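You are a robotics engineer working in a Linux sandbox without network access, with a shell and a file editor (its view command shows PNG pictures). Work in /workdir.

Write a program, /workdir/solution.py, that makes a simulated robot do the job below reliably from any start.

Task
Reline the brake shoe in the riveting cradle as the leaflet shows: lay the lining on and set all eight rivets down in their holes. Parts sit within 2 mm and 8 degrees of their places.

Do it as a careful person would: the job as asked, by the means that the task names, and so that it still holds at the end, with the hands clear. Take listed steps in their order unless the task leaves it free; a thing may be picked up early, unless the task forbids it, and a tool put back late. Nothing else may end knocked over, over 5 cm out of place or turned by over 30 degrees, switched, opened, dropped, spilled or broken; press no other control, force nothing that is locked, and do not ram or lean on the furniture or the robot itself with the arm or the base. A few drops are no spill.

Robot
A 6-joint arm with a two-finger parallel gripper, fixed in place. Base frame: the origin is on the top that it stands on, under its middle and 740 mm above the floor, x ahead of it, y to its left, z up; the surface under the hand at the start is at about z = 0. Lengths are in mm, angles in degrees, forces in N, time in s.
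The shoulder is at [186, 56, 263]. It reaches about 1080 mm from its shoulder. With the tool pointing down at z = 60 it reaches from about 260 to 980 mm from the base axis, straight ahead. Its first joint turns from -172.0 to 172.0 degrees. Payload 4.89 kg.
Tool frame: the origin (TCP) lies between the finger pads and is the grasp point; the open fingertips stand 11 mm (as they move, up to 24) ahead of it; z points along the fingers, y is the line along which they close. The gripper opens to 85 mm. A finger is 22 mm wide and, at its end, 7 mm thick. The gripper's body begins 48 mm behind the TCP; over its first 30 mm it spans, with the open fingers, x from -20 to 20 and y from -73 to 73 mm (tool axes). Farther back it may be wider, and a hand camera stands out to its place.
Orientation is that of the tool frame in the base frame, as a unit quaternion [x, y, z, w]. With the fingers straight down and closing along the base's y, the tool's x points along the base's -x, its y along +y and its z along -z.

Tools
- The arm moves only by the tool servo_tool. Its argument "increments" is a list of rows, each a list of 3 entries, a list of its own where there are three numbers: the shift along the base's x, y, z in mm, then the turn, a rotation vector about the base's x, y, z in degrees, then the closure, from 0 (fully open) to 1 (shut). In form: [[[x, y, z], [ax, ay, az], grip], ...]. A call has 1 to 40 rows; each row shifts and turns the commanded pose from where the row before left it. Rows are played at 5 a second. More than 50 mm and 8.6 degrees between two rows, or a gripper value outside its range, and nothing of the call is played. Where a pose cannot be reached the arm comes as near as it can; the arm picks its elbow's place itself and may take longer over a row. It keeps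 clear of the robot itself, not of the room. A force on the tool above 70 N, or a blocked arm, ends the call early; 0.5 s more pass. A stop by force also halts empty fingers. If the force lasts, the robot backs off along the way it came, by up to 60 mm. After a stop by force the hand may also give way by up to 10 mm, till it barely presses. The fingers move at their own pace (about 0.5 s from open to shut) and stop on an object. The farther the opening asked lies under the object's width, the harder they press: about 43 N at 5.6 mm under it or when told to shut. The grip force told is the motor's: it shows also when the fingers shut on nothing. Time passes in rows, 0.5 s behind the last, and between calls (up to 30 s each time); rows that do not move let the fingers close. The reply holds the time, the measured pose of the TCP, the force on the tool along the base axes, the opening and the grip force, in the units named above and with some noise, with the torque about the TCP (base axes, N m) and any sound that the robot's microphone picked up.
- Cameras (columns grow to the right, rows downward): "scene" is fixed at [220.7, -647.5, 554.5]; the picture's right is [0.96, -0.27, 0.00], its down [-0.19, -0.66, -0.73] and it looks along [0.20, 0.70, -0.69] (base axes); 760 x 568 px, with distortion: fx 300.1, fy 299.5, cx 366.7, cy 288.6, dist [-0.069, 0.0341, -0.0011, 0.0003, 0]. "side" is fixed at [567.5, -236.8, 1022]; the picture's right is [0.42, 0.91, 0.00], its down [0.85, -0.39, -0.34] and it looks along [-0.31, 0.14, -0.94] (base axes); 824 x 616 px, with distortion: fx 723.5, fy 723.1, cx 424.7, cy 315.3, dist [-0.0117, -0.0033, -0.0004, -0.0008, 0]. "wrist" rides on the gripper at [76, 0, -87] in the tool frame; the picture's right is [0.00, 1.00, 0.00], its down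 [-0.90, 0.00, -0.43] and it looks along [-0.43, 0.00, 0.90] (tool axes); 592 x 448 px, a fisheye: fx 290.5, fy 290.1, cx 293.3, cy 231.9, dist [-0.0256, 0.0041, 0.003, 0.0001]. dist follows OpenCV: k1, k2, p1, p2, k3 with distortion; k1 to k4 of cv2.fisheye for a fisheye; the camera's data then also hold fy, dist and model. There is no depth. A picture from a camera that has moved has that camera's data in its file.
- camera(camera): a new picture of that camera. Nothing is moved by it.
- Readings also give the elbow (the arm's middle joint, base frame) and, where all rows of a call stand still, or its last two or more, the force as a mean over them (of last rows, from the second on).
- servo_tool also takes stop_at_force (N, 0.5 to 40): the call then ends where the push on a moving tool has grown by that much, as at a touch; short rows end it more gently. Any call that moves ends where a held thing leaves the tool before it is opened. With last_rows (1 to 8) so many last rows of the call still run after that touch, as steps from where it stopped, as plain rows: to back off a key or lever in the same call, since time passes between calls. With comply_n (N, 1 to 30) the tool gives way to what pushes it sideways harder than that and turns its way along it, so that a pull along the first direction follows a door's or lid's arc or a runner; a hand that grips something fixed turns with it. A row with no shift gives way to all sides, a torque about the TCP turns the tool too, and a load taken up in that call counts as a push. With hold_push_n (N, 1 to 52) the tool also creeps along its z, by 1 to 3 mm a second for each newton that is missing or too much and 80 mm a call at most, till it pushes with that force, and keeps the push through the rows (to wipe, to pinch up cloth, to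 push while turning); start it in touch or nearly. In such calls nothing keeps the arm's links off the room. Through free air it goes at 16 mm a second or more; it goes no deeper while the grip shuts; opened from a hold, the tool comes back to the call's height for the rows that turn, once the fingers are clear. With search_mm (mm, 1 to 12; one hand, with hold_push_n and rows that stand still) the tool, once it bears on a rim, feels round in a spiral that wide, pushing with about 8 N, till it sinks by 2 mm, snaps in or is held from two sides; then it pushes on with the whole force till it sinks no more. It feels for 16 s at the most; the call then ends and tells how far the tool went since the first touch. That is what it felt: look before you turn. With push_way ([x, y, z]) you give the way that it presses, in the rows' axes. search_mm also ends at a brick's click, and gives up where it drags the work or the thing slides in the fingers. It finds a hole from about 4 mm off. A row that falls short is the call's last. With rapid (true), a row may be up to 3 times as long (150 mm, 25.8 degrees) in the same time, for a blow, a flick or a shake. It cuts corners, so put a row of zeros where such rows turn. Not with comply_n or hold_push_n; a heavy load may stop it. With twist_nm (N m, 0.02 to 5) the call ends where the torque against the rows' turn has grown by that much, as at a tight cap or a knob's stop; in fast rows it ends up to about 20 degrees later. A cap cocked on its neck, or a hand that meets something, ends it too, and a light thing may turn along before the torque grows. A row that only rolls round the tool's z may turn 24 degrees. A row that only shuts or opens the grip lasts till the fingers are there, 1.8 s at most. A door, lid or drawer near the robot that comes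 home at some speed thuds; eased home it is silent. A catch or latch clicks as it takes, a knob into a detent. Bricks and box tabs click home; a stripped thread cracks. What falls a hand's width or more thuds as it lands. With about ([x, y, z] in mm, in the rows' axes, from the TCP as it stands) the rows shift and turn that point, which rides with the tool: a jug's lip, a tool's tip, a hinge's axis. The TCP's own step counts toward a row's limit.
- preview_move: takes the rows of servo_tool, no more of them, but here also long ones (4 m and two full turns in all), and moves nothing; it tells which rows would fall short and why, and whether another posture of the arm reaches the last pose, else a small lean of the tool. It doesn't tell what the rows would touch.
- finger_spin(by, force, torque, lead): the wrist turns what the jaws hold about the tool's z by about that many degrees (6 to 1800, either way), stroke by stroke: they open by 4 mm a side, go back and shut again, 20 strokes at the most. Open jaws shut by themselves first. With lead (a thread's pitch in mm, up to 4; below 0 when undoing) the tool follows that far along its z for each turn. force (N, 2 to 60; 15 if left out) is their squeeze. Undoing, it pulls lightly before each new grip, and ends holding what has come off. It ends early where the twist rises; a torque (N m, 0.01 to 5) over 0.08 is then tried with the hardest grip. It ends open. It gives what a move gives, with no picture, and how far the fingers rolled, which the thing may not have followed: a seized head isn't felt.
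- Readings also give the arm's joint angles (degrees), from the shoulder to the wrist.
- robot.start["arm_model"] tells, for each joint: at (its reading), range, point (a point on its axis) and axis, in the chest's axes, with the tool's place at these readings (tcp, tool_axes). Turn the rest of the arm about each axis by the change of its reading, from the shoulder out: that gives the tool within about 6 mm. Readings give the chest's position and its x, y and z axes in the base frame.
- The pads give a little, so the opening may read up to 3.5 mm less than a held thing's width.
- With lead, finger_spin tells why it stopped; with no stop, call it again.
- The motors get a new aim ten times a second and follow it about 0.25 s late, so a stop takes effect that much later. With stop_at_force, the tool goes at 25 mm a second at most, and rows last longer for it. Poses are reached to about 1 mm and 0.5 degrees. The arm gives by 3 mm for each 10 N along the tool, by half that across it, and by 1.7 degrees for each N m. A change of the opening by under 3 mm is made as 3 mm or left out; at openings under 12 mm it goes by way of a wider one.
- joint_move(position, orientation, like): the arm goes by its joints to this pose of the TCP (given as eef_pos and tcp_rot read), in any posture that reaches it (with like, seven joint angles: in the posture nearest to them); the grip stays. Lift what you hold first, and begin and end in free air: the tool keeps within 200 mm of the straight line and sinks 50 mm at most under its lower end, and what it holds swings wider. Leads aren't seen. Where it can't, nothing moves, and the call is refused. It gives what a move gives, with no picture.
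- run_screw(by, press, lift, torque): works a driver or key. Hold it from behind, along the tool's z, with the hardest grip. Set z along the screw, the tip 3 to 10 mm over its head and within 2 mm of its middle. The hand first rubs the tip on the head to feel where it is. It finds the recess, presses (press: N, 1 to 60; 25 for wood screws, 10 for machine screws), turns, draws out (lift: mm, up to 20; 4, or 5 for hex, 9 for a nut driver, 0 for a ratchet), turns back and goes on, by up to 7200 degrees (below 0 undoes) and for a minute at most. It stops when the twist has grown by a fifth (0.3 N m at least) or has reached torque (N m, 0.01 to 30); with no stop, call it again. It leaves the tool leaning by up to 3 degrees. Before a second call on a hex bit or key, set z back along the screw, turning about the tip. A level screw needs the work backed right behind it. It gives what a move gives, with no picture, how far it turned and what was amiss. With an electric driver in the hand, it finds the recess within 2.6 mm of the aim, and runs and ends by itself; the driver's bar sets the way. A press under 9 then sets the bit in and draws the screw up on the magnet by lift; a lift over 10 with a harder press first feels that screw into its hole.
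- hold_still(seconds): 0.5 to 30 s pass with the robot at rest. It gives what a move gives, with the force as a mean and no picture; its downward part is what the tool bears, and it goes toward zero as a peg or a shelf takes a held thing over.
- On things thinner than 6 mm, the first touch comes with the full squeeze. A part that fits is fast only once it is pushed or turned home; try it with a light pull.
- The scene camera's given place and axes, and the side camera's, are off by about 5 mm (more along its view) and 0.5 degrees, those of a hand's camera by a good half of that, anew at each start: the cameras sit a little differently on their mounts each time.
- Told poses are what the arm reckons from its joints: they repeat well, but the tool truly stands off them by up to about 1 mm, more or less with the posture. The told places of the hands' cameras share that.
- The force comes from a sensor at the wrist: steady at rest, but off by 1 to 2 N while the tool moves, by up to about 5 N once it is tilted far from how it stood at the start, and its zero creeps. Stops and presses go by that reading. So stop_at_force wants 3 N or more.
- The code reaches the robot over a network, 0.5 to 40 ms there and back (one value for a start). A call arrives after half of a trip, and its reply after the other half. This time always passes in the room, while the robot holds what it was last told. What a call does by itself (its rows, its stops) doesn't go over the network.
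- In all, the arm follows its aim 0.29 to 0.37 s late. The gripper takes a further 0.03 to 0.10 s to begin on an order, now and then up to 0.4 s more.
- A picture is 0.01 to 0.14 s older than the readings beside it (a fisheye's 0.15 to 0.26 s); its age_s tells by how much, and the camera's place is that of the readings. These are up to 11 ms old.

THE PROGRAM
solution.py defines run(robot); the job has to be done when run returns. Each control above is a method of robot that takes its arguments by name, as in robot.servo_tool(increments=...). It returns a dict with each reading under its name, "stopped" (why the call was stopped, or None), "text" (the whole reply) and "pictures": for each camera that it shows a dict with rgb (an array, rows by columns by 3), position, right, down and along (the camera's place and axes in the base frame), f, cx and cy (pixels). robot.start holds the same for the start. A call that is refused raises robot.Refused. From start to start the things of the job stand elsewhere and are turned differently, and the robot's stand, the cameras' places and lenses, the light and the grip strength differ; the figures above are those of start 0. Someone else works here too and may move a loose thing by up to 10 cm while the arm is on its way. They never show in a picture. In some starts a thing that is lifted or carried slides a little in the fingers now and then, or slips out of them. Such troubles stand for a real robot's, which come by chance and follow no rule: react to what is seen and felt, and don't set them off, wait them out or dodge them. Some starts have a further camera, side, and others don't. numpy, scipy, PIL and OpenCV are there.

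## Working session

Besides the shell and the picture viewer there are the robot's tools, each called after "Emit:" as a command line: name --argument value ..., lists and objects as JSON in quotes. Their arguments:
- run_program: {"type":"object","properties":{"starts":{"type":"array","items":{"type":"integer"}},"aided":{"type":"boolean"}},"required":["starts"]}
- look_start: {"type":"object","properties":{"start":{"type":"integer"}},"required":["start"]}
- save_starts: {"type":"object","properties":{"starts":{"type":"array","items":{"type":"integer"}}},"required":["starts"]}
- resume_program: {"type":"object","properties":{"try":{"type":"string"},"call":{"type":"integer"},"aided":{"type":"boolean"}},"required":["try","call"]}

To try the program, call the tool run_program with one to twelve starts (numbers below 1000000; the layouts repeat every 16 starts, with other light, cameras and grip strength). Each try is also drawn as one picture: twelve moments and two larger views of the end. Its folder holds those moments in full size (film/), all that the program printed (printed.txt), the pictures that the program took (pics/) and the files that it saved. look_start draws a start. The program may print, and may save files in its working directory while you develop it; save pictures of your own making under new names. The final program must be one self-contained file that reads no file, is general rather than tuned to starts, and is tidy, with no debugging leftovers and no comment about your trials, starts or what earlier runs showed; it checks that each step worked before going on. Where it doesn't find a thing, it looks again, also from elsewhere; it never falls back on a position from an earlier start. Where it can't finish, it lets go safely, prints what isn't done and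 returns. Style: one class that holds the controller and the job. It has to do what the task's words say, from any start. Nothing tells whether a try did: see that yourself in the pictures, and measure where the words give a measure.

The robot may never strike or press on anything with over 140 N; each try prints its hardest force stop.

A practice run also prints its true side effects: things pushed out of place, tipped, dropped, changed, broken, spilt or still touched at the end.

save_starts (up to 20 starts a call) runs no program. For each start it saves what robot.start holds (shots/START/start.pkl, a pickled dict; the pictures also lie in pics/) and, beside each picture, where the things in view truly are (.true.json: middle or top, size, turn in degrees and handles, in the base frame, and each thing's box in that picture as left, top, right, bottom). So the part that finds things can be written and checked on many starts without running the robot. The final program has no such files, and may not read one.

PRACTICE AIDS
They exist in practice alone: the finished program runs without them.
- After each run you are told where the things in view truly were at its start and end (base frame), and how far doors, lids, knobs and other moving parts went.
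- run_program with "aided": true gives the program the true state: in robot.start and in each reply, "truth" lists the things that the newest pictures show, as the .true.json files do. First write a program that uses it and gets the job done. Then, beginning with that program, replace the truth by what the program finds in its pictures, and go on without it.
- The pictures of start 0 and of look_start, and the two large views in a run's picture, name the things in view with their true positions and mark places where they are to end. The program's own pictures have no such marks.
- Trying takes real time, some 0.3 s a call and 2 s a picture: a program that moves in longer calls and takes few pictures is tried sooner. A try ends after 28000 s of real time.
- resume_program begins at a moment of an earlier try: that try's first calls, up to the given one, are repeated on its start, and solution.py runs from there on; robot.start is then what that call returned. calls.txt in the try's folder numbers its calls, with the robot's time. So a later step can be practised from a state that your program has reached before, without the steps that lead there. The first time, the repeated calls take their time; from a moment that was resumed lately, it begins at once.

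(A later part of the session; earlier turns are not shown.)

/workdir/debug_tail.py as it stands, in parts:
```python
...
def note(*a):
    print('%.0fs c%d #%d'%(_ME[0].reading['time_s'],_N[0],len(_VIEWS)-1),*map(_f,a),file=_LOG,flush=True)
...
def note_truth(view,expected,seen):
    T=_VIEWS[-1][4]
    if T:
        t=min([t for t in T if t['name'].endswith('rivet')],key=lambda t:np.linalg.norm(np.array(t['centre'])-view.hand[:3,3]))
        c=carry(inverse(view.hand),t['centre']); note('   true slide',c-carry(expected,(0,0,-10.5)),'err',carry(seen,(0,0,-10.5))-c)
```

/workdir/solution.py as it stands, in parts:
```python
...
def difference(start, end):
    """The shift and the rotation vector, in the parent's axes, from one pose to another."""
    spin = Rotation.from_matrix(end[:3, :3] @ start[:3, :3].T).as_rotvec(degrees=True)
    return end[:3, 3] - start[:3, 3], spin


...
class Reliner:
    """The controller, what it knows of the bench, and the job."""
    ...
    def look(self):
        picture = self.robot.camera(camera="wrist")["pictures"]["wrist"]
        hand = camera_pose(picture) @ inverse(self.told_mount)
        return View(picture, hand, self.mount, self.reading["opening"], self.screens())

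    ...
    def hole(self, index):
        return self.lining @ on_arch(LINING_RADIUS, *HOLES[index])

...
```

```bash
cd /workdir && sed -n 1,64p solution.py; sed -n 880,1106p solution.py
```

```text
"""Reline a brake shoe: lay the lining on the shoe, then set the four inner and four outer rivets.

Lengths are in mm, angles in degrees, forces in N. A pose is a 4 x 4 matrix in the base frame.
The frames of the cradle and the lining have x along the arch and their origin at its crown;
a rivet's frame has its origin on top of the head and z pointing away from the shank.
"""
from contextlib import suppress
from copy import copy
from dataclasses import dataclass
from functools import cache, partial
from itertools import cycle, pairwise, product

import cv2
import numpy as np
from scipy import ndimage
from scipy.spatial.transform import Rotation

# The parts.
SHOE_RADIUS, SHOE_CROWN, SHOE_HALF_WIDTH, SHOE_BORE = 165.0, 98.0, 29.0, 4.3
LINING_RADIUS, LINING_THICK, LINING_HALF_WIDTH, LINING_HALF_ARC = 176.0, 11.0, 28.0, 32.3
LINING_RISE, COUNTERBORE = 40.0, 8.4
HOLES = [(angle, side) for angle in (-9.0, 9.0, -27.1, 27.1) for side in (-15.8, 15.8)]
HEAD_RADIUS, HEAD_THICK, SHANK_RADIUS, RIVET_LENGTH = 8.0, 3.0, 4.0, 21.0
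LYING_TILT, LYING_HEIGHT, SEAT_DEPTH = 77.5, 8.4, 4.4
BOARD_TOP, RIVET_BOARD_HALF, LINING_BOARD_HALF = 12.0, (100.0, 100.0), (110.0, 100.0)
BUSH_RADIUS, BUSH_TOP = 13.0, 20.0
BUSHES = [(x, y) for x in (-69, -23, 23, 69) for y in (-50, 5)]
CRADLE_BASE = (125.0, 55.0, 15.0)
CHEEK, END_STOP = ((72.0, 108.0), (29.0, 39.0), 85.5), ((94.5, 108.0), 81.0)
LEAFLET_HALF, LEAFLET_LEAN, LEAFLET_FOOT = (210.0, 153.0), 30.0, 3.5

# The robot.
FULL_OPENING, PAD_HALF_WIDTH = 85.0, 11.0
SHOULDER = np.array([60.0, 0.0, 263.0])
UPPER_ARM, FOREARM, ARM_OFFSET, WRIST_LINK, HAND_LENGTH = 425.0, 392.0, 134.0, 100.0, 242.0
JOINT_LOW = np.array([-165.0, -90.0, 10.0, -60.0, -157.0, -170.0])
JOINT_HIGH = np.array([165.0, 105.0, 157.5, 225.0, 157.0, 170.0])
WRIST_FLIP = np.array([[-8.0, 128.0, 120.0, 90.0], [8.0, 120.0, -52.0, -90.0]])
POST, POST_BEARING = np.array([-88.0, -170.0]), -72.0
WRIST_RADIUS, UNKNOWN_HEIGHT = 72.0, 280.0
UP = np.array([0.0, 0.0, 1.0])

# The pictures.
LENS_RADIUS, EDGE_SLOPE = 305.0, 6.0
CLEAR_RIVET, FAIR_RIVET, DUBIOUS_RIVET, LEAST_RIVET = 0.75, 0.6, 0.45, 0.33
SEARCH_PLACES = [(60, 0), (-60, 0), *product((240, 400, 80, -80, -240, -400), (-105, 75)),
                 *product((420, 280, -420, -260), (-290,))]
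BEST_SIGHT = np.array([-0.2, 0.0, 0.98])

# The handling.
LINING_OPENING, PICK_OPENING, RELEASE_OPENING, SET_DEPTH = 74.0, 25.0, 22.0, 16.0
CARRY_HEIGHT, LOOK_BACK, GRAZE = 36.0, 55.0, 5.0
LINING_WIDTHS, RIVET_WIDTHS = (52.0, 59.0), (2.0, 24.0)
LINING_PLAY = (4.0, 4.0, 3.0, 2.5, 2.0, 2.0)
PECKS = 1.3 * np.array([(0, 0), (-1, 0), (-0.5, -0.87), (0.5, -0.87),
                        (1, 0), (0.5, 0.87), (-0.5, 0.87)])


class Trouble(Exception):
    """A step could not be done."""


# ---------------------------------------------------------------- geometry



def held_rivet(view, expected):
    """The pose in the tool frame of a rivet between the pads, and how well it matches.

    A view can't tell a slide along its line of sight, so only slides across that are tried.
    """
    head = carry(expected, (0, 0, -HEAD_THICK / 2))
    across = unit(np.cross((0, 1, 0), head - view.mount[:3, 3]) + (1, 0, 0))
    slides = sorted(np.arange(-10, 10.1, 0.5), key=abs)
    best, best_score = None, -1.0
    for tilt, roll in product((0, -6, 6, -12, 12, -20, 20, -30, 30), (0, -5, 5, -10, 10)):
        rest = shift(*head) @ turn(roll, tilt) @ shift(*-head) @ expected
        poses = view.hand @ np.array([shift(*slide * across) @ rest for slide in slides])
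        unlikeliness = np.abs(slides) / 100 + np.hypot(tilt, roll) / 300
        scores = rivet_match([view], poses, "shine") - unlikeliness
        if scores.max() > best_score:
            best, best_score = poses[scores.argmax()], scores.max()
    axes = view.hand @ turn(y=-np.degrees(np.arcsin(across[2])))
    best = fit_rivet([view], best, axes, (1, 0.3, 0, 2, 3, 2))
    return inverse(view.hand) @ best, rivet_match([view], best[None], "shine")[0]


def hole_shows(view, hole):
    """What a slanting view shows in a hole: "seated", "empty" or "other"; None if it can't tell.

    A seated head lies below the lining's face, so that the hole's far wall shows beyond it.
    """
    eye = carry(inverse(hole), view.camera[:3, 3])
    slant = np.hypot(*eye[:2]) / max(eye[2], 1)
    if not 0.33 < slant < 1.2 or np.linalg.norm(eye) > 280:
        return None
    sunk, far = np.array([SEAT_DEPTH * slant, 0, 0]), slice(8, 17)
    zones = (ring(3.5, 0, 8) + sunk / 2, ring(HEAD_RADIUS - 2)[far] + sunk,
             ring(HEAD_RADIUS + 0.1)[far] + sunk / 2, ring(COUNTERBORE + 2.3))
    pixels = [view.project(carry(hole @ turn(z=heading(eye)), zone)) for zone in zones]
    shown = [view.sample(view.free, zone) > 0.5 for zone in pixels]
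    if np.mean(np.concatenate(shown[:3])) < 0.85 or shown[3].mean() < 0.5:
        return None
    colour = np.dstack([view.layers["yellow"], view.layers["green"]])
    middle, edge, wall, around = (view.sample(colour, zone[ok]) for zone, ok in zip(
        pixels, (shown[0], shown[1] & shown[2], shown[1] & shown[2], shown[3])))
    plain = np.median(around, 0)
    glare = np.clip(plain[1] + 0.1, 5.4, 5.52)
    head = np.mean((middle[:, 0] > plain[0] + 0.3) | (middle[:, 1] > glare))
    sunken = np.mean((wall < edge - 0.17).any(1))
    beside = np.mean((around[:, 0] > plain[0] + 0.3) | (around[:, 1] > max(plain[1] + 0.15, 5.38)))
    if beside > 0.1:
        return "other"
    return "seated" if head > 0.85 and sunken > 0.5 else "empty" if head < 0.6 else "other"


# ---------------------------------------------------------------- ways to hold the parts

@dataclass
class Held:
    """A part in the hand: its pose in the tool frame, its width, and the tries left with it."""
    pose: np.ndarray
    width: float
    tries: int = 2

    def is_rivet(self):
        return self.width < LINING_HALF_WIDTH

    def spheres(self):
        if self.is_rivet():
            return np.c_[carry(self.pose, [(0, 0, -17), (0, 0, -2)]), (6, 8)]
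        return np.array([[*carry(self.pose @ on_arch(LINING_RADIUS, angle, side), (0, 0, -6)), 10]
                         for angle in range(-30, 31, 6) for side in (-20, 20)])


def rivet_hold(tilt):
    """A rivet in the tool frame, held by its head and tilted so much about the closing line.

    The head sits near the pads' leading edge or corner, so that most of the shank sticks out.
    """
    slope = max(abs(np.tan(np.radians(tilt))), 1e-3)
    from_tip, from_edge = min(3.3 + slope / 2, 4.3), min(3.3 + 0.5 / slope, PAD_HALF_WIDTH)
    across = -np.sign(tilt) * (PAD_HALF_WIDTH - from_edge)
    return (shift(across, 0, fingertip(2 * HEAD_RADIUS) - from_tip) @ turn(y=180.0 - tilt)
            @ shift(z=HEAD_THICK / 2))


def rivet_holds(tilt):
    """The ways to take a rivet that leans so much by its head, as its poses in the tool frame."""
    if tilt < 25:
        return [rivet_hold(angle) for angle in (0, 10, -10, 20, -20, 30)]
    holds = [rivet_hold(tilt + lean) for lean in (-30, -20, -10, -4, 0, 6)]
    return holds + [turn(z=180) @ hold for hold in holds]


def pinches(rivet):
    """All ways in which the pads meet a rivet from opposite sides: poses, openings and costs.

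    Lengthwise, a pad has to reach past the middle of the shank's end, or it rides up the shank.
    """
    def contact(points, among, side):
        reach = np.where(among, side * points[..., 1], -99)
        touching = reach > reach.max(1, keepdims=True) - 0.6
        return (points * touching[..., None]).sum(1) / touching.sum(1, keepdims=True), touching

    shank = [ring(SHANK_RADIUS, -depth, 12) for depth in range(6, 22, 3)]
    skin = np.vstack([ring(HEAD_RADIUS, -depth) for depth in (0, HEAD_THICK)] + shank)
    leans = [(np.eye(4), 3)] + [(turn(*spin), 15) for lean in (12, 24, 36, 48)
                                for spin in ring(lean, 0, 12)[1:]]
    turns = np.array([turn(z=heading(rivet[:3, 2])) @ lean @ hand_pose((0, 0, 0), yaw)
                      for lean, step in leans for yaw in range(0, 360, step)])
    grasps, openings, costs = [], [], []
    for along, across, depth in product((-1.5, -10, -16), (0, -4, 4, -7, 7), (3.3, 4.5, 6)):
        tips = shift(*carry(rivet, (0, 0, along))) @ turns @ shift(across, 0, depth)
        points = carry(inverse(tips), carry(rivet, skin))
        margin = np.minimum(PAD_HALF_WIDTH - np.abs(points[..., 0]), -points[..., 2])
        (left, on_left), (right, on_right) = (contact(points, margin > 0, side) for side in (1, -1))
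        high, low = (contact(points, margin > -1.5, side)[0][:, 1] for side in (1, -1))
        cover = np.minimum((margin * on_left).max(1), (margin * on_right).max(1))
        skew = np.degrees(np.arccos(np.clip(unit(left - right)[:, 1], -1, 1)))
        tips[:, :3, 3] += tips[:, :3, 1] * (high + low)[:, None] / 2
        rides_up = (high - low > 18) & (margin[:, -len(shank[-1]):].mean(1) < 0.5)
        good = (cover > 1) & (skew < 35) & ~rides_up
        grasps.append(tips[good] @ shift(z=-fingertip(2 * HEAD_RADIUS)))
        openings.append(3 * np.ceil(np.maximum(high - low + 5, 14)[good] / 3))
        costs.append((skew / 4 + 5 * np.maximum(3 - cover, 0))[good])
    return map(np.concatenate, (grasps, openings, costs))


def lining_hold(tilt, angle, spin):
    """The lining in the tool frame, held across its arch with the fingertips clear of the shoe."""
    reach = LINING_THICK - 2 - PAD_HALF_WIDTH * abs(np.sin(np.radians(tilt)))
    return (shift(z=fingertip(2 * LINING_HALF_WIDTH)) @ turn(y=180.0 - tilt) @ shift(z=reach)
            @ inverse(on_arch(LINING_RADIUS, angle)) @ turn(z=spin))


def lean_of(poses):
    """How far the tool is from pointing straight down."""
    return np.degrees(np.arccos(np.clip(-poses[..., 2, 2], -1, 1)))


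# ---------------------------------------------------------------- the job

class Reliner:
    """The controller, what it knows of the bench, and the job."""

    def __init__(self, robot):
        self.robot = robot
        self.reading = robot.start
        self.aim = self.pose()
        self.opening = FULL_OPENING
        self.held = None
        self.told_mount = inverse(self.aim) @ camera_pose(robot.start["pictures"]["wrist"])
        self.mount = self.told_mount
        self.cradle = self.lining = self.leaflet = self.depot = None
        self.boards = []
        self.rivets = []
        self.doubts = []
        self.attempt, self.mishaps = self.aim, []
        self.searches = self.lap = 0
        self.lining_laid = self.upset = False
        self.seated = [False] * len(HOLES)

    # ------------------------------------------------------------ moving

    def pose(self):
        pose = shift(*self.reading["eef_pos"])
        pose[:3, :3] = Rotation.from_quat(self.reading["tcp_rot"]).as_matrix()
        return pose

    def load(self):
        """The downward force on the hand, after rows that stood still."""
        return -self.reading["mean force"][2]

    def flipped(self):
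        return self.reading["joint angles"][5] < 0

    def joints(self):
        return joints_of(self.aim[None], self.flipped())[0]

    def lag(self):
        """What has to be added to an aim nearby for the hand to get there."""
        return self.aim @ inverse(self.pose())

    def rows(self, poses):
        grip = float(np.clip(1 - self.opening / FULL_OPENING, 0, 1))
        steps = map(difference, [self.aim, *poses[:-1]], poses)
        return [[move.tolist(), spin.tolist(), grip] for move, spin in steps]

    def play(self, poses, rest=1, **guard):
        """Run through the poses, a row each. Tell whether a touch ended a guarded move."""
        poses = list(poses) + [poses[-1]] * rest
        for first in range(0, len(poses), 40):
            part = poses[first:first + 40]
            try:
                self.reading = self.robot.servo_tool(increments=self.rows(part), **guard)
            except self.robot.Refused as refusal:
                raise Trouble(f"a move was refused: {refusal}") from refusal
            move, spin = map(np.linalg.norm, difference(part[-1], self.pose()))
            stopped, astray = self.reading["stopped"], move > 6 or spin > 3
            short = "out of reach" in self.reading["text"]
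            self.aim = self.pose() if stopped or astray or short else part[-1]
            if self.held and self.reading["opening"] < self.held.width / 5:
                self.doubts.append(self.aim[:3, 3])
                self.held = None
                raise Trouble("a part slipped out of the fingers")
            if stopped and guard or "hold_push_n" in guard:
                return True
            if stopped or astray or short and (spin > 1.2 or guard and move > 1.5):
                self.upset |= not short
                raise Trouble(stopped or "the arm fell short of its aim")
        return False

    def line(self, goal, step=15.0, **guard):
        return self.play(between(self.aim, goal, step, 6.0), **guard)

    def feel_round(self):
        """Press the held part down and feel round in a spiral till it sinks."""
        self.play([self.aim], rest=2, hold_push_n=10, search_mm=4, push_way=[0, 0, -1])
        self.aim = self.pose()

    def grip(self, opening):
        self.opening = opening
        self.play([self.aim], rest=3)
        return self.reading["opening"]

    def let_go(self, opening, way):
        self.held = None
        self.grip(opening)
        self.line(shift(*way * 32) @ self.aim, 8)
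```

```bash
cd /workdir && sed -n 1510,1584p solution.py; sed -n 1675,1964p solution.py; cat build.sh debug_tail.py; ls parts
```

```text
    # ------------------------------------------------------------ handling

    def take(self, grasp, part, widths, run_up, way):
        """Go down round a part, shut the fingers on it and lift it this way."""
        self.line(grasp @ shift(z=-run_up), rest=3)
        unloaded = self.load()
        self.line(self.lag() @ grasp, 4, stop_at_force=8)
        if np.linalg.norm(difference(self.pose(), grasp)[0]) > 3:
            raise Trouble("the fingers met something on the way to a part")
        opening, width = self.opening, self.grip(0.0)
        if not widths[0] < width < widths[1]:
            self.grip(opening)
            raise Trouble("the part is not between the fingers")
        self.held = Held(inverse(grasp) @ part, width)
        gripping = self.aim
        self.line(shift(*way * 35) @ gripping, 8, rest=3)
        if self.held.is_rivet() and self.load() - unloaded > 2.2:
            self.upset = True
            self.line(gripping, 4, stop_at_force=12)
            self.let_go(opening, -grasp[:3, 2])
            raise Trouble("the fingers have caught more than the part")

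    def present(self, plan):
        """Bring the held part before a place; the plan gives the ways there and their costs.

        Gives the hand's goal and, if a rivet was made out in the fingers, the view of it.
        A rivet that is held head foremost shows too little of its tilt to be worth a look.
        """
        for _ in range(3):
            ways, costs = plan()
            goal = ways[self.travel(ways, costs)][1]
            if not self.held.is_rivet() or self.held.pose[2, 2] > 0.65:
                break
            view = self.look()
            seen, match = held_rivet(view, self.held.pose)
            move, spin = difference(self.held.pose, seen)
            if match < 0.25:
                break
            better, self.held.pose = goal @ self.held.pose @ inverse(seen), seen
            if (np.linalg.norm(move) < 1.5 and np.linalg.norm(spin) < 6
                    and self.room(better[None], hand_spheres(RELEASE_OPENING))[0] > -3):
                return better, view
        return goal, None

    def resting_ways(self):
        """Ways to put the held part where the lining lay at first, a rivet as upright as may be.

        Where the fingers stand out beyond the part, it is let go just above the board.
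        """
        places = [(self.depot @ turn(z=yaw), 0) for yaw in (0, 180)]
        if self.held.is_rivet():
            rests = ((RIVET_LENGTH, 0, 0), (LYING_HEIGHT + 1, LYING_TILT, 25), (8.5, 120, 40),
                     (1, 180, 60))
            places = [
                (self.depot @ shift(along, 0, height - LINING_RISE) @ turn(z=yaw) @ turn(y=tilt)
                 @ turn(z=spin), cost) for along in (0, 45, -45) for height, tilt, cost in rests
                for yaw in range(0, 360 if tilt % 180 else 1, 30) for spin in range(0, 360, 20)]
        goals, costs = map(np.array, zip(*[
            (shift(z=lift) @ place @ inverse(self.held.pose), cost + 9 * lift)
            for place, cost in places for lift in (0, 5, 12)]))
        free = lean_of(goals) < 65
        free[free] = self.room(goals[free], hand_spheres(self.held.width + 12)) > 0
        return np.stack([shift(z=40) @ goals, goals], 1), np.where(free, costs, np.inf)

    def put_aside(self):
        """Put the held part down in the open, to be taken anew."""
        goal = self.present(self.resting_ways)[0]
        self.line(shift(z=12) @ goal)
        self.line(self.lag() @ shift(z=-1) @ goal, 2, stop_at_force=5)
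        self.doubts.append(carry(goal, self.held.pose[:3, 3]))
        self.let_go(self.held.width + 12, -goal[:3, 2])

    # ------------------------------------------------------------ the lining

    # ------------------------------------------------------------ the rivets

    def hole(self, index):
        return self.lining @ on_arch(LINING_RADIUS, *HOLES[index])

    def lining_in(self, view):
        """Where a view shows the laid lining, which has some play; its cradle stands loose."""
        sights = [(view, lining_outline())]
        lining, support = fit(sights, self.lining, (1, 1, 1, 0.2, 0.2, 0.2))
        if support < 0.65:
            guess = best_nudge(sights, self.lining, (9, 9, 0, 0, 0, 4.5), 1.5)
            pushed = fit(sights, guess, (1, 1, 1, 0.2, 0.2, 1))
            lining, support = pushed if pushed[1] > support + 0.1 else (lining, support)
        return lining if support > 0.4 else self.lining

    def hole_state(self, index, views):
        """What most of the views that can tell show in a hole; None if none can."""
        place = on_arch(LINING_RADIUS, *HOLES[index])
        shown = [hole_shows(view, self.lining_in(view) @ place) for view in views]
        states = ("seated", "other") if self.seated[index] else ("other", "seated")
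        return max((*states, "empty"), key=shown.count) if any(shown) else None

    def setting_ways(self, index, held=None):
        """For each turn about a hole: the hand's poses before and in it, and what depth costs."""
        hole, held = self.hole(index), self.held.pose if held is None else held
        depths = np.arange(SET_DEPTH + 2, 12.4, -0.25)
        goals = np.array([[hole @ turn(z=spin) @ shift(z=RIVET_LENGTH - depth) @ inverse(held)
                           for depth in depths] for spin in range(0, 360, 15)])
        free = self.room(goals, hand_spheres(RELEASE_OPENING)) > 0.3
        deepest = free.argmax(1)
        goals = goals[np.arange(len(goals)), deepest]
        ways = np.stack([shift(*hole[:3, 2] * (SET_DEPTH + 12)) @ goals, goals], 1)
        short = np.maximum(SET_DEPTH - depths[deepest], 0)
        return ways, np.where(free.any(1), 5 * short + short ** 2, np.inf)

    def crowding(self, grasps, opening, slack=0.0):
        """What it costs that the open hand comes close to things on its way to these grasps.

        At the way's end, where it stops at a touch, it may be thought to graze them by the slack.
        """
        passing = np.stack([grasps @ shift(z=-back) for back in (0, 14, 30)], 1)
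        room = self.room(passing, hand_spheres(opening))
        free, least = (room + (slack, 0, 0) > 0.5).all(1), room.min(1)
        costs = np.maximum(7 - least, 0) ** 2 / 3 + 8 * np.maximum(0.5 - least, 0)
        return np.where(free, costs, np.inf)

    def drawbacks(self, grasps, rivet):
        """What it costs that the pads may catch something else, or the camera miss the rivet."""
        gap = np.array([(x, y, fingertip(16) - 2, 0) for x in (-12.5, 0, 12.5) for y in (-4, 4)])
        eyes = (grasps @ shift(z=-LOOK_BACK) @ self.mount)[:, :3, 3]
        return (10 * np.maximum(-self.room(grasps, gap), 0)
                + 12 * hidden(rivet[:3, 3], eyes, self.screens()))

    def head_grips(self, rivet, index):
        """Grasps of a rivet's head, their openings, and their costs with its setting counted in."""
        tilt = np.degrees(np.arccos(np.clip(rivet[2, 2], -1, 1)))
        level = shift(*rivet[:3, 3]) @ turn(z=heading(rivet[:3, 2])) @ turn(y=tilt)
        grasps, costs = [], []
        for held in rivet_holds(tilt):
            turned = np.array([level @ turn(z=spin) @ inverse(held) for spin in range(0, 360, 10)])
            picking = np.where(lean_of(turned) < 45, self.crowding(turned, PICK_OPENING), np.inf)
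            setting = np.zeros(2)
            if np.isfinite(picking).any():
                ways, depth_costs = self.setting_ways(index, held)
                setting = (self.effort(ways) + depth_costs).min(1)
                setting = np.minimum(setting, min(setting.min() + 10, 40 + held[2, 2] * 10))
            grasps += list(turned)
            costs.append(picking + self.drawbacks(turned, rivet) + setting[:, None])
        return np.array(grasps), np.full(len(grasps), PICK_OPENING), np.hstack(costs)

    def any_grips(self, rivet):
        """The best grasps that at least serve to move a rivet, their openings and their costs."""
        grasps, openings, costs = pinches(rivet)
        tips = np.array([(x, y, fingertip(16), 0) for x in (-11, 11) for y in (-10, 10)])
        costs[self.room(grasps, tips) < -GRAZE - 2] = np.inf
        for opening in np.unique(openings):
            these = (openings == opening) & np.isfinite(costs)
            costs[these] += self.crowding(grasps[these], opening, GRAZE)
        these = np.isfinite(costs)
        grasps, openings = grasps[these], openings[these]
        costs = costs[these] + self.drawbacks(grasps, rivet)
        best = np.argsort(costs + self.effort(grasps[:, None] @ shift(z=-25)).min(0))[:400]
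        return grasps[best], openings[best], costs[best]

    def choose_rivet(self, index):
        """The next rivet. One on the cradle is in the way; one that lies suits an outer hole."""
        def trouble(rivet):
            place, upright = rivet.pose[:3, 3], rivet.pose[2, 2]
            blocking = np.linalg.norm(place - self.hole(index)[:3, 3]) < 25
            return (rivet.misses + max(0.65 - rivet.score, 0) * 5 + (upright < -0.7)
                    + (upright < 0.7) * (1.5 if index < 4 else -0.2) - 4 * (place[2] > 50)
                    - 20 * blocking + np.linalg.norm(place[:2] - self.aim[:2, 3]) / 5000)

        while not self.rivets or not (rivet := min(self.rivets, key=trouble)).sure:
            if self.rivets:
                self.search_near(rivet.pose[:3, 3])
                self.rivets = [other for other in self.rivets if other is not rivet]
            else:
                self.search_on()
        return rivet

    def last_look(self, rivet):
        """The pose of the rivet before the fingers, made finer unless something hides it."""
        view, nearby = self.look(), grid_of(rivet.pose, 4.5, 1.5)
        unlikeliness = np.linalg.norm(nearby[:, :3, 3] - rivet.pose[:3, 3], axis=1) / 40
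        guess = nearby[(rivet_match([view], nearby, "shine") - unlikeliness).argmax()]
        pose = settle_rivet([view], guess)
        match, move = rivet_match([view], pose[None], "shine")[0], difference(rivet.pose, pose)[0]
        head, tip = (hidden(end, view.camera[:3, 3], view.screens)
                     for end in carry(rivet.pose, [(0, 0, 0), (0, 0, -RIVET_LENGTH)]))
        if not head and match > (0.3 if rivet.misses > 1 else 0.5) and np.linalg.norm(move) < 6:
            return pose
        if head or tip:
            return rivet.pose
        raise Trouble("a rivet is not as it was seen")

    def pick_rivet(self, rivet, index):
        """Take a rivet by its head, for this hole; where that can't be, move it into the open."""
        self.rivets.remove(rivet)
        grasps, openings, costs = self.head_grips(rivet.pose, index)
        awkward = rivet.misses > 1 or not np.isfinite(costs + self.effort(grasps[:, None])).any()
        if awkward:
            grasps, openings, costs = self.any_grips(rivet.pose)
        self.rivets.append(rivet)
        self.opening, rivet.misses, rivet.sure = PICK_OPENING, rivet.misses + 1, False
        if not len(grasps):
            raise Trouble("a rivet lies where the fingers cannot take it")
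        choice = self.travel(np.stack([grasps @ shift(z=-LOOK_BACK), grasps], 1), costs)
        self.doubts.append(rivet.pose[:3, 3])
        pose = self.last_look(rivet)
        grasp, self.opening = pose @ inverse(rivet.pose) @ grasps[choice], openings[choice]
        drawn = np.array([shift(*pose[:3, 2] * way) @ grasp for way in (20, 35)])
        lengthwise = pose[2, 2] > 0.5 and self.room(drawn, hand_spheres(16)).min() > 2
        self.take(grasp, pose, RIVET_WIDTHS, 16, pose[:3, 2] if lengthwise else -grasp[:3, 2])
        self.doubts.pop()
        self.rivets.remove(rivet)
        if awkward or abs(self.held.width - 2 * HEAD_RADIUS) > 2:
            self.held.tries = 0

    def set_rivet(self, index):
        """Put the held rivet's shank into a hole as far as the fingers allow; let it drop home.

        A shank that stops on the counterbore's floor pecks for the hole; one above it gives up.
        """
        self.held.tries -= 1
        goal, view = self.present(partial(self.setting_ways, index))
        if view is None:
            raise Trouble("the rivet is not made out in the hand")
        correction = self.lining_in(view) @ inverse(self.lining)
        hole, goal = correction @ self.hole(index), correction @ goal
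        axis, side = hole[:3, 2], goal[:3, 1]
        depth = -carry(inverse(hole) @ goal @ self.held.pose, (0, 0, -RIVET_LENGTH))[2]
        self.line(shift(*axis * (depth - 2)) @ goal, 6)
        lag = self.lag()
        self.doubts.append(hole[:3, 3])
        for count, offset in enumerate(PECKS @ [np.cross(side, axis), side]):
            aim = lag @ shift(*offset) @ goal
            if count:
                height = (self.aim[:3, 3] - aim[:3, 3]) @ axis + 3
                self.play([shift(*axis * 3) @ self.aim, shift(*axis * height) @ aim])
            self.line(aim, 2.5, stop_at_force=10)
            left = (self.pose()[:3, 3] - goal[:3, 3]) @ axis
            if left < 1.8 + 0.2 * count:
                self.let_go(RELEASE_OPENING, axis)
                self.doubts.pop()
                return
            if left > depth - SEAT_DEPTH:
                break
        self.line(shift(*axis * depth) @ self.aim, 8)
        self.upset = True
        raise Trouble("a rivet does not go into its hole")

    def press_rivet(self, index):
        """Press a rivet that sticks in its hole down with shut fingertips; stir it if cocked."""
        hole, self.opening = self.hole(index), 0.0
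        goals = np.array([hole @ shift(z=fingertip(0) + 0.5) @ turn(z=spin) @ turn(y=180)
                          for spin in range(0, 360, 15)])
        ways = np.stack([goals @ shift(z=-25), goals], 1)
        free = self.room(goals, hand_spheres(0)) > 0
        above, goal = ways[self.travel(ways, np.where(free, 0.0, np.inf))]
        for _ in range(3):
            self.line(goal, 2.5, stop_at_force=10)
            if (self.pose()[:3, 3] - goal[:3, 3]) @ hole[:3, 2] < 2:
                break
            self.play([self.aim @ shift(*point) for point in (*ring(3.5, 1.2, 12), (0, 0, 1.2))])
        self.line(above @ shift(z=-8), 8)
        self.grip(RELEASE_OPENING)

    def inspect_hole(self, index):
        """What a close, slanting look shows in a hole."""
        hole, eye = self.hole(index), carry(self.aim, self.mount[:3, 3])
        eyes = [carry(hole @ turn(z=spin) @ turn(y=28), (0, 0, 185)) for spin in range(0, 360, 45)]
        eyes.sort(key=lambda place: np.linalg.norm(place - eye))
        self.opening = 50.0
        return self.hole_state(index, [self.look_at(hole[:3, 3], eyes[1:])])

    def check_rivet(self, index, views):
        """Make sure that a rivet's head is down on its seat; press it down if it sticks."""
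        state = self.hole_state(index, views)
        self.seated[index] = False
        self.doubts.append(self.hole(index)[:3, 3])
        if state != "seated":
            state = self.inspect_hole(index) or self.inspect_hole(index)
        if state == "other":
            self.press_rivet(index)
            state = self.hole_state(index, [self.look()])
            state = state if state == "seated" else self.inspect_hole(index)
        if state != "seated":
            self.upset = True
            raise Trouble("a rivet is not down in its hole")
        self.seated[index] = True
        self.doubts.pop()

    def place_rivet(self, index):
        if self.upset:
            self.take_stock()
        if not self.held:
            while self.doubts:
                self.search_near(self.doubts.pop())
            if self.seated[index]:
                return
            self.pick_rivet(self.choose_rivet(index), index)
        if not self.held.tries:
            self.put_aside()
            raise Trouble("a rivet had to be put down again")
        self.set_rivet(index)
        self.check_rivet(index, [self.look()])

    # ------------------------------------------------------------ the whole job

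    def get_bearings(self):
        """Find the cradle, the camera's place on the hand, the other things and the lining."""
        self.line(shift(z=max(385 - self.aim[2, 3], 0)) @ self.aim, 40)
        views = self.find_cradle()
        views += self.look_down(((270, -20), (0, -20), (-250, -20)), 400, (60, 35, 20))
        self.calibrate(views)
        self.fit_cradle(best_views(views, self.cradle[:3, 3], 3), 12)
        self.map_bench(views)
        self.opening = FULL_OPENING
        self.find_lining(views)
        self.fit_cradle(self.look_down([(0, -20)], 290), 3)

    def place_rivets(self):
        """Set the rivets that are lacking, the inner ones first, and look the whole over."""
        for index in range(len(HOLES)):
            self.persist(partial(self.place_rivet, index), 16)
        views = self.look_over_cradle()
        for index in range(len(HOLES)):
            self.check_rivet(index, views)

    def persist(self, step, tries):
        """Do a step; after trouble, draw the hand back and try again."""
        for left in range(tries - 1, -1, -1):
            try:
                return step()
            except Trouble:
                self.mishaps.append(self.attempt)
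                self.draw_back()
                if not left:
                    raise

    def clear_off(self):
        """Put down whatever is held, and take the hand away from the work."""
        with suppress(Trouble):
            if self.held:
                self.put_aside()
        with suppress(Trouble):
            if self.held:
                self.line(shift(z=-self.aim[2, 3]) @ self.aim, 5, stop_at_force=5)
                self.let_go(FULL_OPENING, UP)
        with suppress(Trouble):
            if self.room(self.aim[None], self.bulk())[0] < 60 and self.leaflet is not None:
                self.look_down([(0, -20)], 330)

    def run(self):
        try:
            self.persist(self.get_bearings, 3)
            self.persist(self.place_lining, 8)
            self.persist(self.place_rivets, 2)
        except Trouble as trouble:
            print(f"Stopped: {trouble}.")
        self.clear_off()
        if not self.lining_laid:
            print("Not done: the lining is not on the shoe.")
        if not all(self.seated):
            print(f"Not done: {self.seated.count(False)} of the eight rivets are not set.")


def run(robot):
    Reliner(robot).run()
#!/bin/bash
cd /workdir; cat parts/[a-z]_*.py debug_tail.py > solution.py; python3 -m py_compile solution.py && wc -l solution.py


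import pickle as _pickle, time as _time, traceback as _tb
_LOG=open('notes.txt','w'); _REP=open('replies.txt','w'); _VIEWS=[]; _ME=[]; _N=[0]
def _f(x):
    if isinstance(x,np.ndarray): return '['+' '.join('%.1f'%v for v in x.ravel())+']'
    if isinstance(x,(float,np.floating)): return '%.2f'%x
    if isinstance(x,(list,tuple)): return '('+' '.join(_f(v) for v in x)+')'
    return str(x)
def note(*a):
    print('%.0fs c%d #%d'%(_ME[0].reading['time_s'],_N[0],len(_VIEWS)-1),*map(_f,a),file=_LOG,flush=True)
class _Spy:
    def __init__(self,robot): self._r=robot; self.start=robot.start; self.Refused=robot.Refused
    def __getattr__(self,name):
        fn=getattr(self._r,name)
        def call(**k):
            _N[0]+=1
            try: r=fn(**k)
            except self._r.Refused as e:
                print('c%d'%_N[0],name,'REFUSED',e,file=_REP,flush=True); raise
            rows=k.get('increments',[])
            print('c%d'%_N[0],name,len(rows),_f(np.sum([x[0] for x in rows],0)) if rows else '',{a:b for a,b in k.items() if a!='increments'},'|',r['text'].replace('\n',' ; ')[:900],file=_REP,flush=True)
            if name=='camera':
                picture=r['pictures']['wrist']; me=_ME[0]
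                _VIEWS.append((picture,camera_pose(picture)@inverse(me.told_mount),me.reading['opening'],me.reading['time_s'],r.get('truth')))
            return r
        return call
_play=Reliner.play
def _play2(self,*a,**k):
    try: return _play(self,*a,**k)
    finally:
        if self.reading['stopped']: note('stopped:',self.reading['stopped'][:70],'| open',self.reading['opening'],'at',self.reading['eef_pos'])
Reliner.play=_play2
_tinit=Trouble.__init__
def _tinit2(self,*a): _tinit(self,*a); note('TROUBLE',*a)
Trouble.__init__=_tinit2
def run(robot):
    me=Reliner(_Spy(robot)); _ME.append(me)
    try: me.run()
    except Exception: note(_tb.format_exc()); print(_tb.format_exc()[-600:])
    finally:
        note('cpu',_time.process_time())
        _pickle.dump((_VIEWS,me.mount,me.cradle,me.lining,me.leaflet,me.boards),open('views.pkl','wb'))
def note_truth(view,expected,seen):
    T=_VIEWS[-1][4]
    if T:
        t=min([t for t in T if t['name'].endswith('rivet')],key=lambda t:np.linalg.norm(np.array(t['centre'])-view.hand[:3,3]))
        c=carry(inverse(view.hand),t['centre']); note('   true slide',c-carry(expected,(0,0,-10.5)),'err',carry(seen,(0,0,-10.5))-c)
a_head.py
b_view.py
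c_fit.py
d_models.py
e_rivets.py
f_grips.py
m_motion.py
n_look.py
o_job.py
```

```bash
cd /workdir && python3 - <<'E'
import cv2,numpy as np
ims=[]
for s,n in ((178,224),(178,205),(187,253),(187,189),(180,190),(182,258),(187,225),(187,228)):
    im=cv2.imread(f'runs/065_start{s}/pics/{n:03d}_wrist.png')
    im=cv2.resize(im[210:330,233:353],None,fx=3.7,fy=3.7,interpolation=cv2.INTER_CUBIC)
    cv2.putText(im,f'{s} {n}',(5,18),0,.6,(0,255,0),2); ims.append(im)
cv2.imwrite('v/b.png',np.vstack([np.hstack(ims[:4]),np.hstack(ims[4:])]))
E
```

```text
(no output)
```

View /workdir/v/b.png

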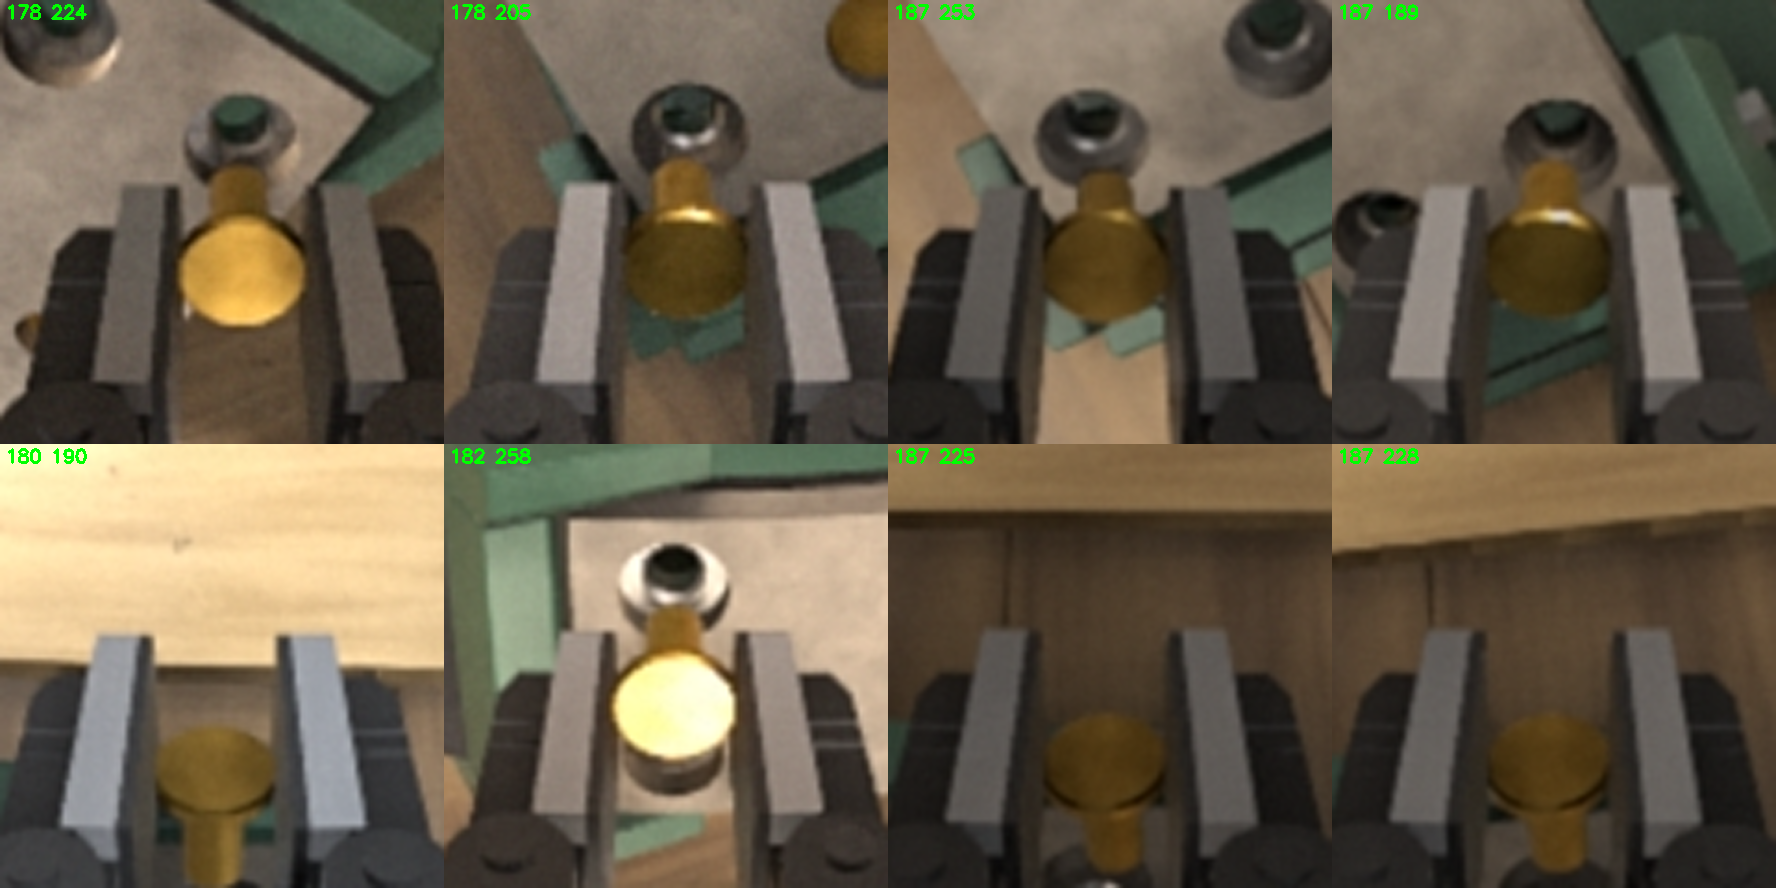

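```bash
cd /workdir && cat parts/[a-z]_*.py | cmp - final_v9.py && echo parts_match && cat > dbg_extra.py <<'E'
_hr=held_rivet
def held_rivet(view,expected):
    seen,m=_hr(view,expected)
    note('held: move',difference(expected,seen)[0],'spin',difference(expected,seen)[1],'match',m,'axis',seen[:3,2],'pos',seen[:3,3])
    note_truth(view,expected,seen)
    return seen,m
_sr=Reliner.set_rivet
def _sr2(self,index):
    note('SET',index,'width',self.held.width,'hole',self.hole(index)[:3,3],self.hole(index)[:3,2]*10)
    try: return _sr(self,index)
    except Trouble as t:
        if self.held and 'does not go' in str(t):
            v=self.look(); note('after fail'); held_rivet(v,self.held.pose)
        raise
Reliner.set_rivet=_sr2
E
cat final_v9.py debug_tail.py dbg_extra.py > solution.py && python3 -m py_compile solution.py
```

```text
- final_v9.py differ: byte 44242, line 927cat: dbg_extra.py: No such file or directory
```

Emit:
run_program --starts '[178,187,182,180]' --aided true

```text
start 178: the program ran to its end; ended at 317 s after 192 calls; force stops 0; side effects: none; picture: runs/066_start178/film.png
truly, at the start (base frame, mm): new brake lining middle [301.0, 198.0, 32.0], turned -88.0 degrees; brass rivet middle [212.0, -173.0, 10.0], turned -42.0 degrees; brass rivet middle [419.0, -26.0, 10.0], turned -26.0 degrees; brass rivet middle [169.0, -348.0, 10.0], turned -131.0 degrees; brass rivet middle [328.0, -327.0, 22.0], turned -86.0 degrees; brass rivet middle [259.0, -469.0, 10.0], turned -105.0 degrees; brass rivet middle [332.0, -373.0, 22.0], turned -86.0 degrees; brass rivet middle [238.0, -395.0, 22.0], turned 20.0 degrees; brass rivet middle [393.0, -188.0, 10.0], turned -117.0 degrees; relining leaflet middle [560.0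, -48.0, 133.0], turned -90.0 degrees; riveting cradle middle [310.0, -75.0, 49.0], turned -90.0 degrees; rivet board middle [325.0, -350.0, 10.0], turned -86.0 degrees
truly, at the end (base frame, mm): new brake lining middle [310.0, -75.0, 89.0], turned -90.0 degrees; brass rivet middle [326.0, -100.0, 92.0], turned -68.0 degrees; brass rivet middle [326.0, -49.0, 92.0], turned -41.0 degrees; brass rivet middle [325.0, -1.0, 76.0], turned 31.0 degrees; brass rivet middle [294.0, -1.0, 76.0], turned 53.0 degrees; brass rivet middle [294.0, -49.0, 92.0], turned -101.0 degrees; brass rivet middle [294.0, -149.0, 76.0], turned -127.0 degrees; brass rivet middle [326.0, -149.0, 76.0], turned 10.0 degrees; brass rivet middle [294.0, -101.0, 92.0], turned -146.0 degrees; riveting cradle middle [310.0, -75.0, 49.0], turned -90.0 degrees; relining leaflet middle [560.0, -48.0, 133.0], turned -90.0 degrees; rivet board middle [325.0, -350.0, 10.0], turned -86.0 degrees; lining board middle [321.0, 199.0, 6.0], turned -88.0 degrees

start 187: the program ran to its end; ended at 306 s after 191 calls; force stops 0; side effects: none; picture: runs/066_start187/film.png
truly, at the start (base frame, mm): new brake lining middle [53.0, 356.0, 32.0], turned -45.0 degrees; brass rivet middle [195.0, 109.0, 10.0], turned 122.0 degrees; brass rivet middle [576.0, -66.0, 10.0], turned 143.0 degrees; brass rivet middle [532.0, -102.0, 22.0], turned -16.0 degrees; brass rivet middle [474.0, 14.0, 22.0], turned -41.0 degrees; brass rivet middle [433.0, -72.0, 22.0], turned -133.0 degrees; brass rivet middle [508.0, -16.0, 22.0], turned -41.0 degrees; brass rivet middle [460.0, -124.0, 10.0], turned -52.0 degrees; brass rivet middle [505.0, 111.0, 22.0], turned -52.0 degrees; rivet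 board middle [488.0, -4.0, 10.0], turned -41.0 degrees
truly, at the end (base frame, mm): new brake lining middle [272.0, 166.0, 89.0], turned -45.0 degrees; brass rivet middle [265.0, 195.0, 92.0], turned -169.0 degrees; brass rivet middle [336.0, 125.0, 76.0], turned -124.0 degrees; brass rivet middle [243.0, 173.0, 92.0], turned 56.0 degrees; brass rivet middle [302.0, 159.0, 92.0], turned -33.0 degrees; brass rivet middle [209.0, 207.0, 76.0], turned -30.0 degrees; brass rivet middle [231.0, 230.0, 77.0], turned 57.0 degrees; brass rivet middle [313.0, 103.0, 76.0], turned -8.0 degrees; brass rivet middle [279.0, 137.0, 92.0], turned -80.0 degrees; riveting cradle middle [272.0, 166.0, 49.0], turned -45.0 degrees; relining leaflet middle [435.0, 384.0, 133.0], turned -45.0 degrees; rivet board middle [488.0, -4.0, 10.0], turned -41.0 degrees; lining board middle [67.0, 370.0, 6.0], turned -45.0 degrees

start 182: the program ran to its end; ended at 571 s after 351 calls; force stops 0; side effects: none; picture: runs/066_start182/film.png
truly, at the start (base frame, mm): new brake lining middle [299.0, 197.0, 32.0], turned -90.0 degrees; brass rivet middle [224.0, -109.0, 10.0], turned 146.0 degrees; brass rivet middle [406.0, -443.0, 10.0], turned -170.0 degrees; brass rivet middle [210.0, -212.0, 10.0], turned 100.0 degrees; brass rivet middle [320.0, -312.0, 22.0], turned -90.0 degrees; brass rivet middle [304.0, -230.0, 10.0], turned -151.0 degrees; brass rivet middle [320.0, -358.0, 22.0], turned -90.0 degrees; brass rivet middle [303.0, -430.0, 22.0], turned -108.0 degrees; brass rivet middle [404.0, -158.0, 10.0], turned 147.0 degrees; relining leaflet middle [570.0, -42.0, 133.0], turned -93.0 degrees; riveting cradle middle [310.0, -75.0, 49.0], turned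 -90.0 degrees; lining board middle [319.0, 197.0, 6.0], turned -90.0 degrees
truly, at the end (base frame, mm): new brake lining middle [310.0, -75.0, 89.0], turned -90.0 degrees; brass rivet middle [325.0, -49.0, 92.0], turned 147.0 degrees; brass rivet middle [294.0, -149.0, 76.0], turned -171.0 degrees; brass rivet middle [294.0, -1.0, 76.0], turned 10.0 degrees; brass rivet middle [325.0, -100.0, 92.0], turned -58.0 degrees; brass rivet middle [326.0, -149.0, 76.0], turned -74.0 degrees; brass rivet middle [326.0, -1.0, 76.0], turned -53.0 degrees; brass rivet middle [294.0, -49.0, 92.0], turned -102.0 degrees; brass rivet middle [294.0, -100.0, 92.0], turned 124.0 degrees; riveting cradle middle [310.0, -75.0, 49.0], turned -90.0 degrees; rivet board middle [315.0, -335.0, 10.0], turned -90.0 degrees; relining leaflet middle [570.0, -42.0, 133.0], turned -93.0 degrees; lining board middle [319.0, 197.0, 6.0], turned -90.0 degrees

start 180: the program ran to its end; ended at 325 s after 200 calls; force stops 0; side effects: none; picture: runs/066_start180/film.png
truly, at the start (base frame, mm): new brake lining middle [288.0, 291.0, 32.0], turned -91.0 degrees; brass rivet middle [263.0, -330.0, 22.0], turned 175.0 degrees; brass rivet middle [399.0, -258.0, 22.0], turned 79.0 degrees; brass rivet middle [183.0, -297.0, 10.0], turned 118.0 degrees; brass rivet middle [342.0, -212.0, 22.0], turned -93.0 degrees; brass rivet middle [190.0, -222.0, 10.0], turned -162.0 degrees; brass rivet middle [340.0, -258.0, 22.0], turned -93.0 degrees; brass rivet middle [292.0, -378.0, 10.0], turned -53.0 degrees; brass rivet middle [414.0, -350.0, 6.0], turned 8.0 degrees; relining leaflet middle [562.0, 49.0, 133.0], turned -88.0 degrees
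truly, at the end (base frame, mm): new brake lining middle [310.0, 25.0, 89.0], turned -90.0 degrees; brass rivet middle [294.0, 99.0, 76.0], turned -124.0 degrees; brass rivet middle [326.0, -49.0, 76.0], turned 78.0 degrees; brass rivet middle [325.0, -1.0, 92.0], turned 124.0 degrees; brass rivet middle [326.0, 51.0, 92.0], turned -98.0 degrees; brass rivet middle [294.0, 0.0, 92.0], turned -126.0 degrees; brass rivet middle [326.0, 99.0, 76.0], turned -31.0 degrees; brass rivet middle [294.0, 51.0, 92.0], turned -57.0 degrees; brass rivet middle [294.0, -49.0, 76.0], turned 30.0 degrees; riveting cradle middle [310.0, 25.0, 49.0], turned -90.0 degrees; relining leaflet middle [562.0, 49.0, 133.0], turned -88.0 degrees; rivet board middle [336.0, -235.0, 10.0], turned -93.0 degrees; lining board middle [307.0, 290.0, 6.0], turned -91.0 degrees
```

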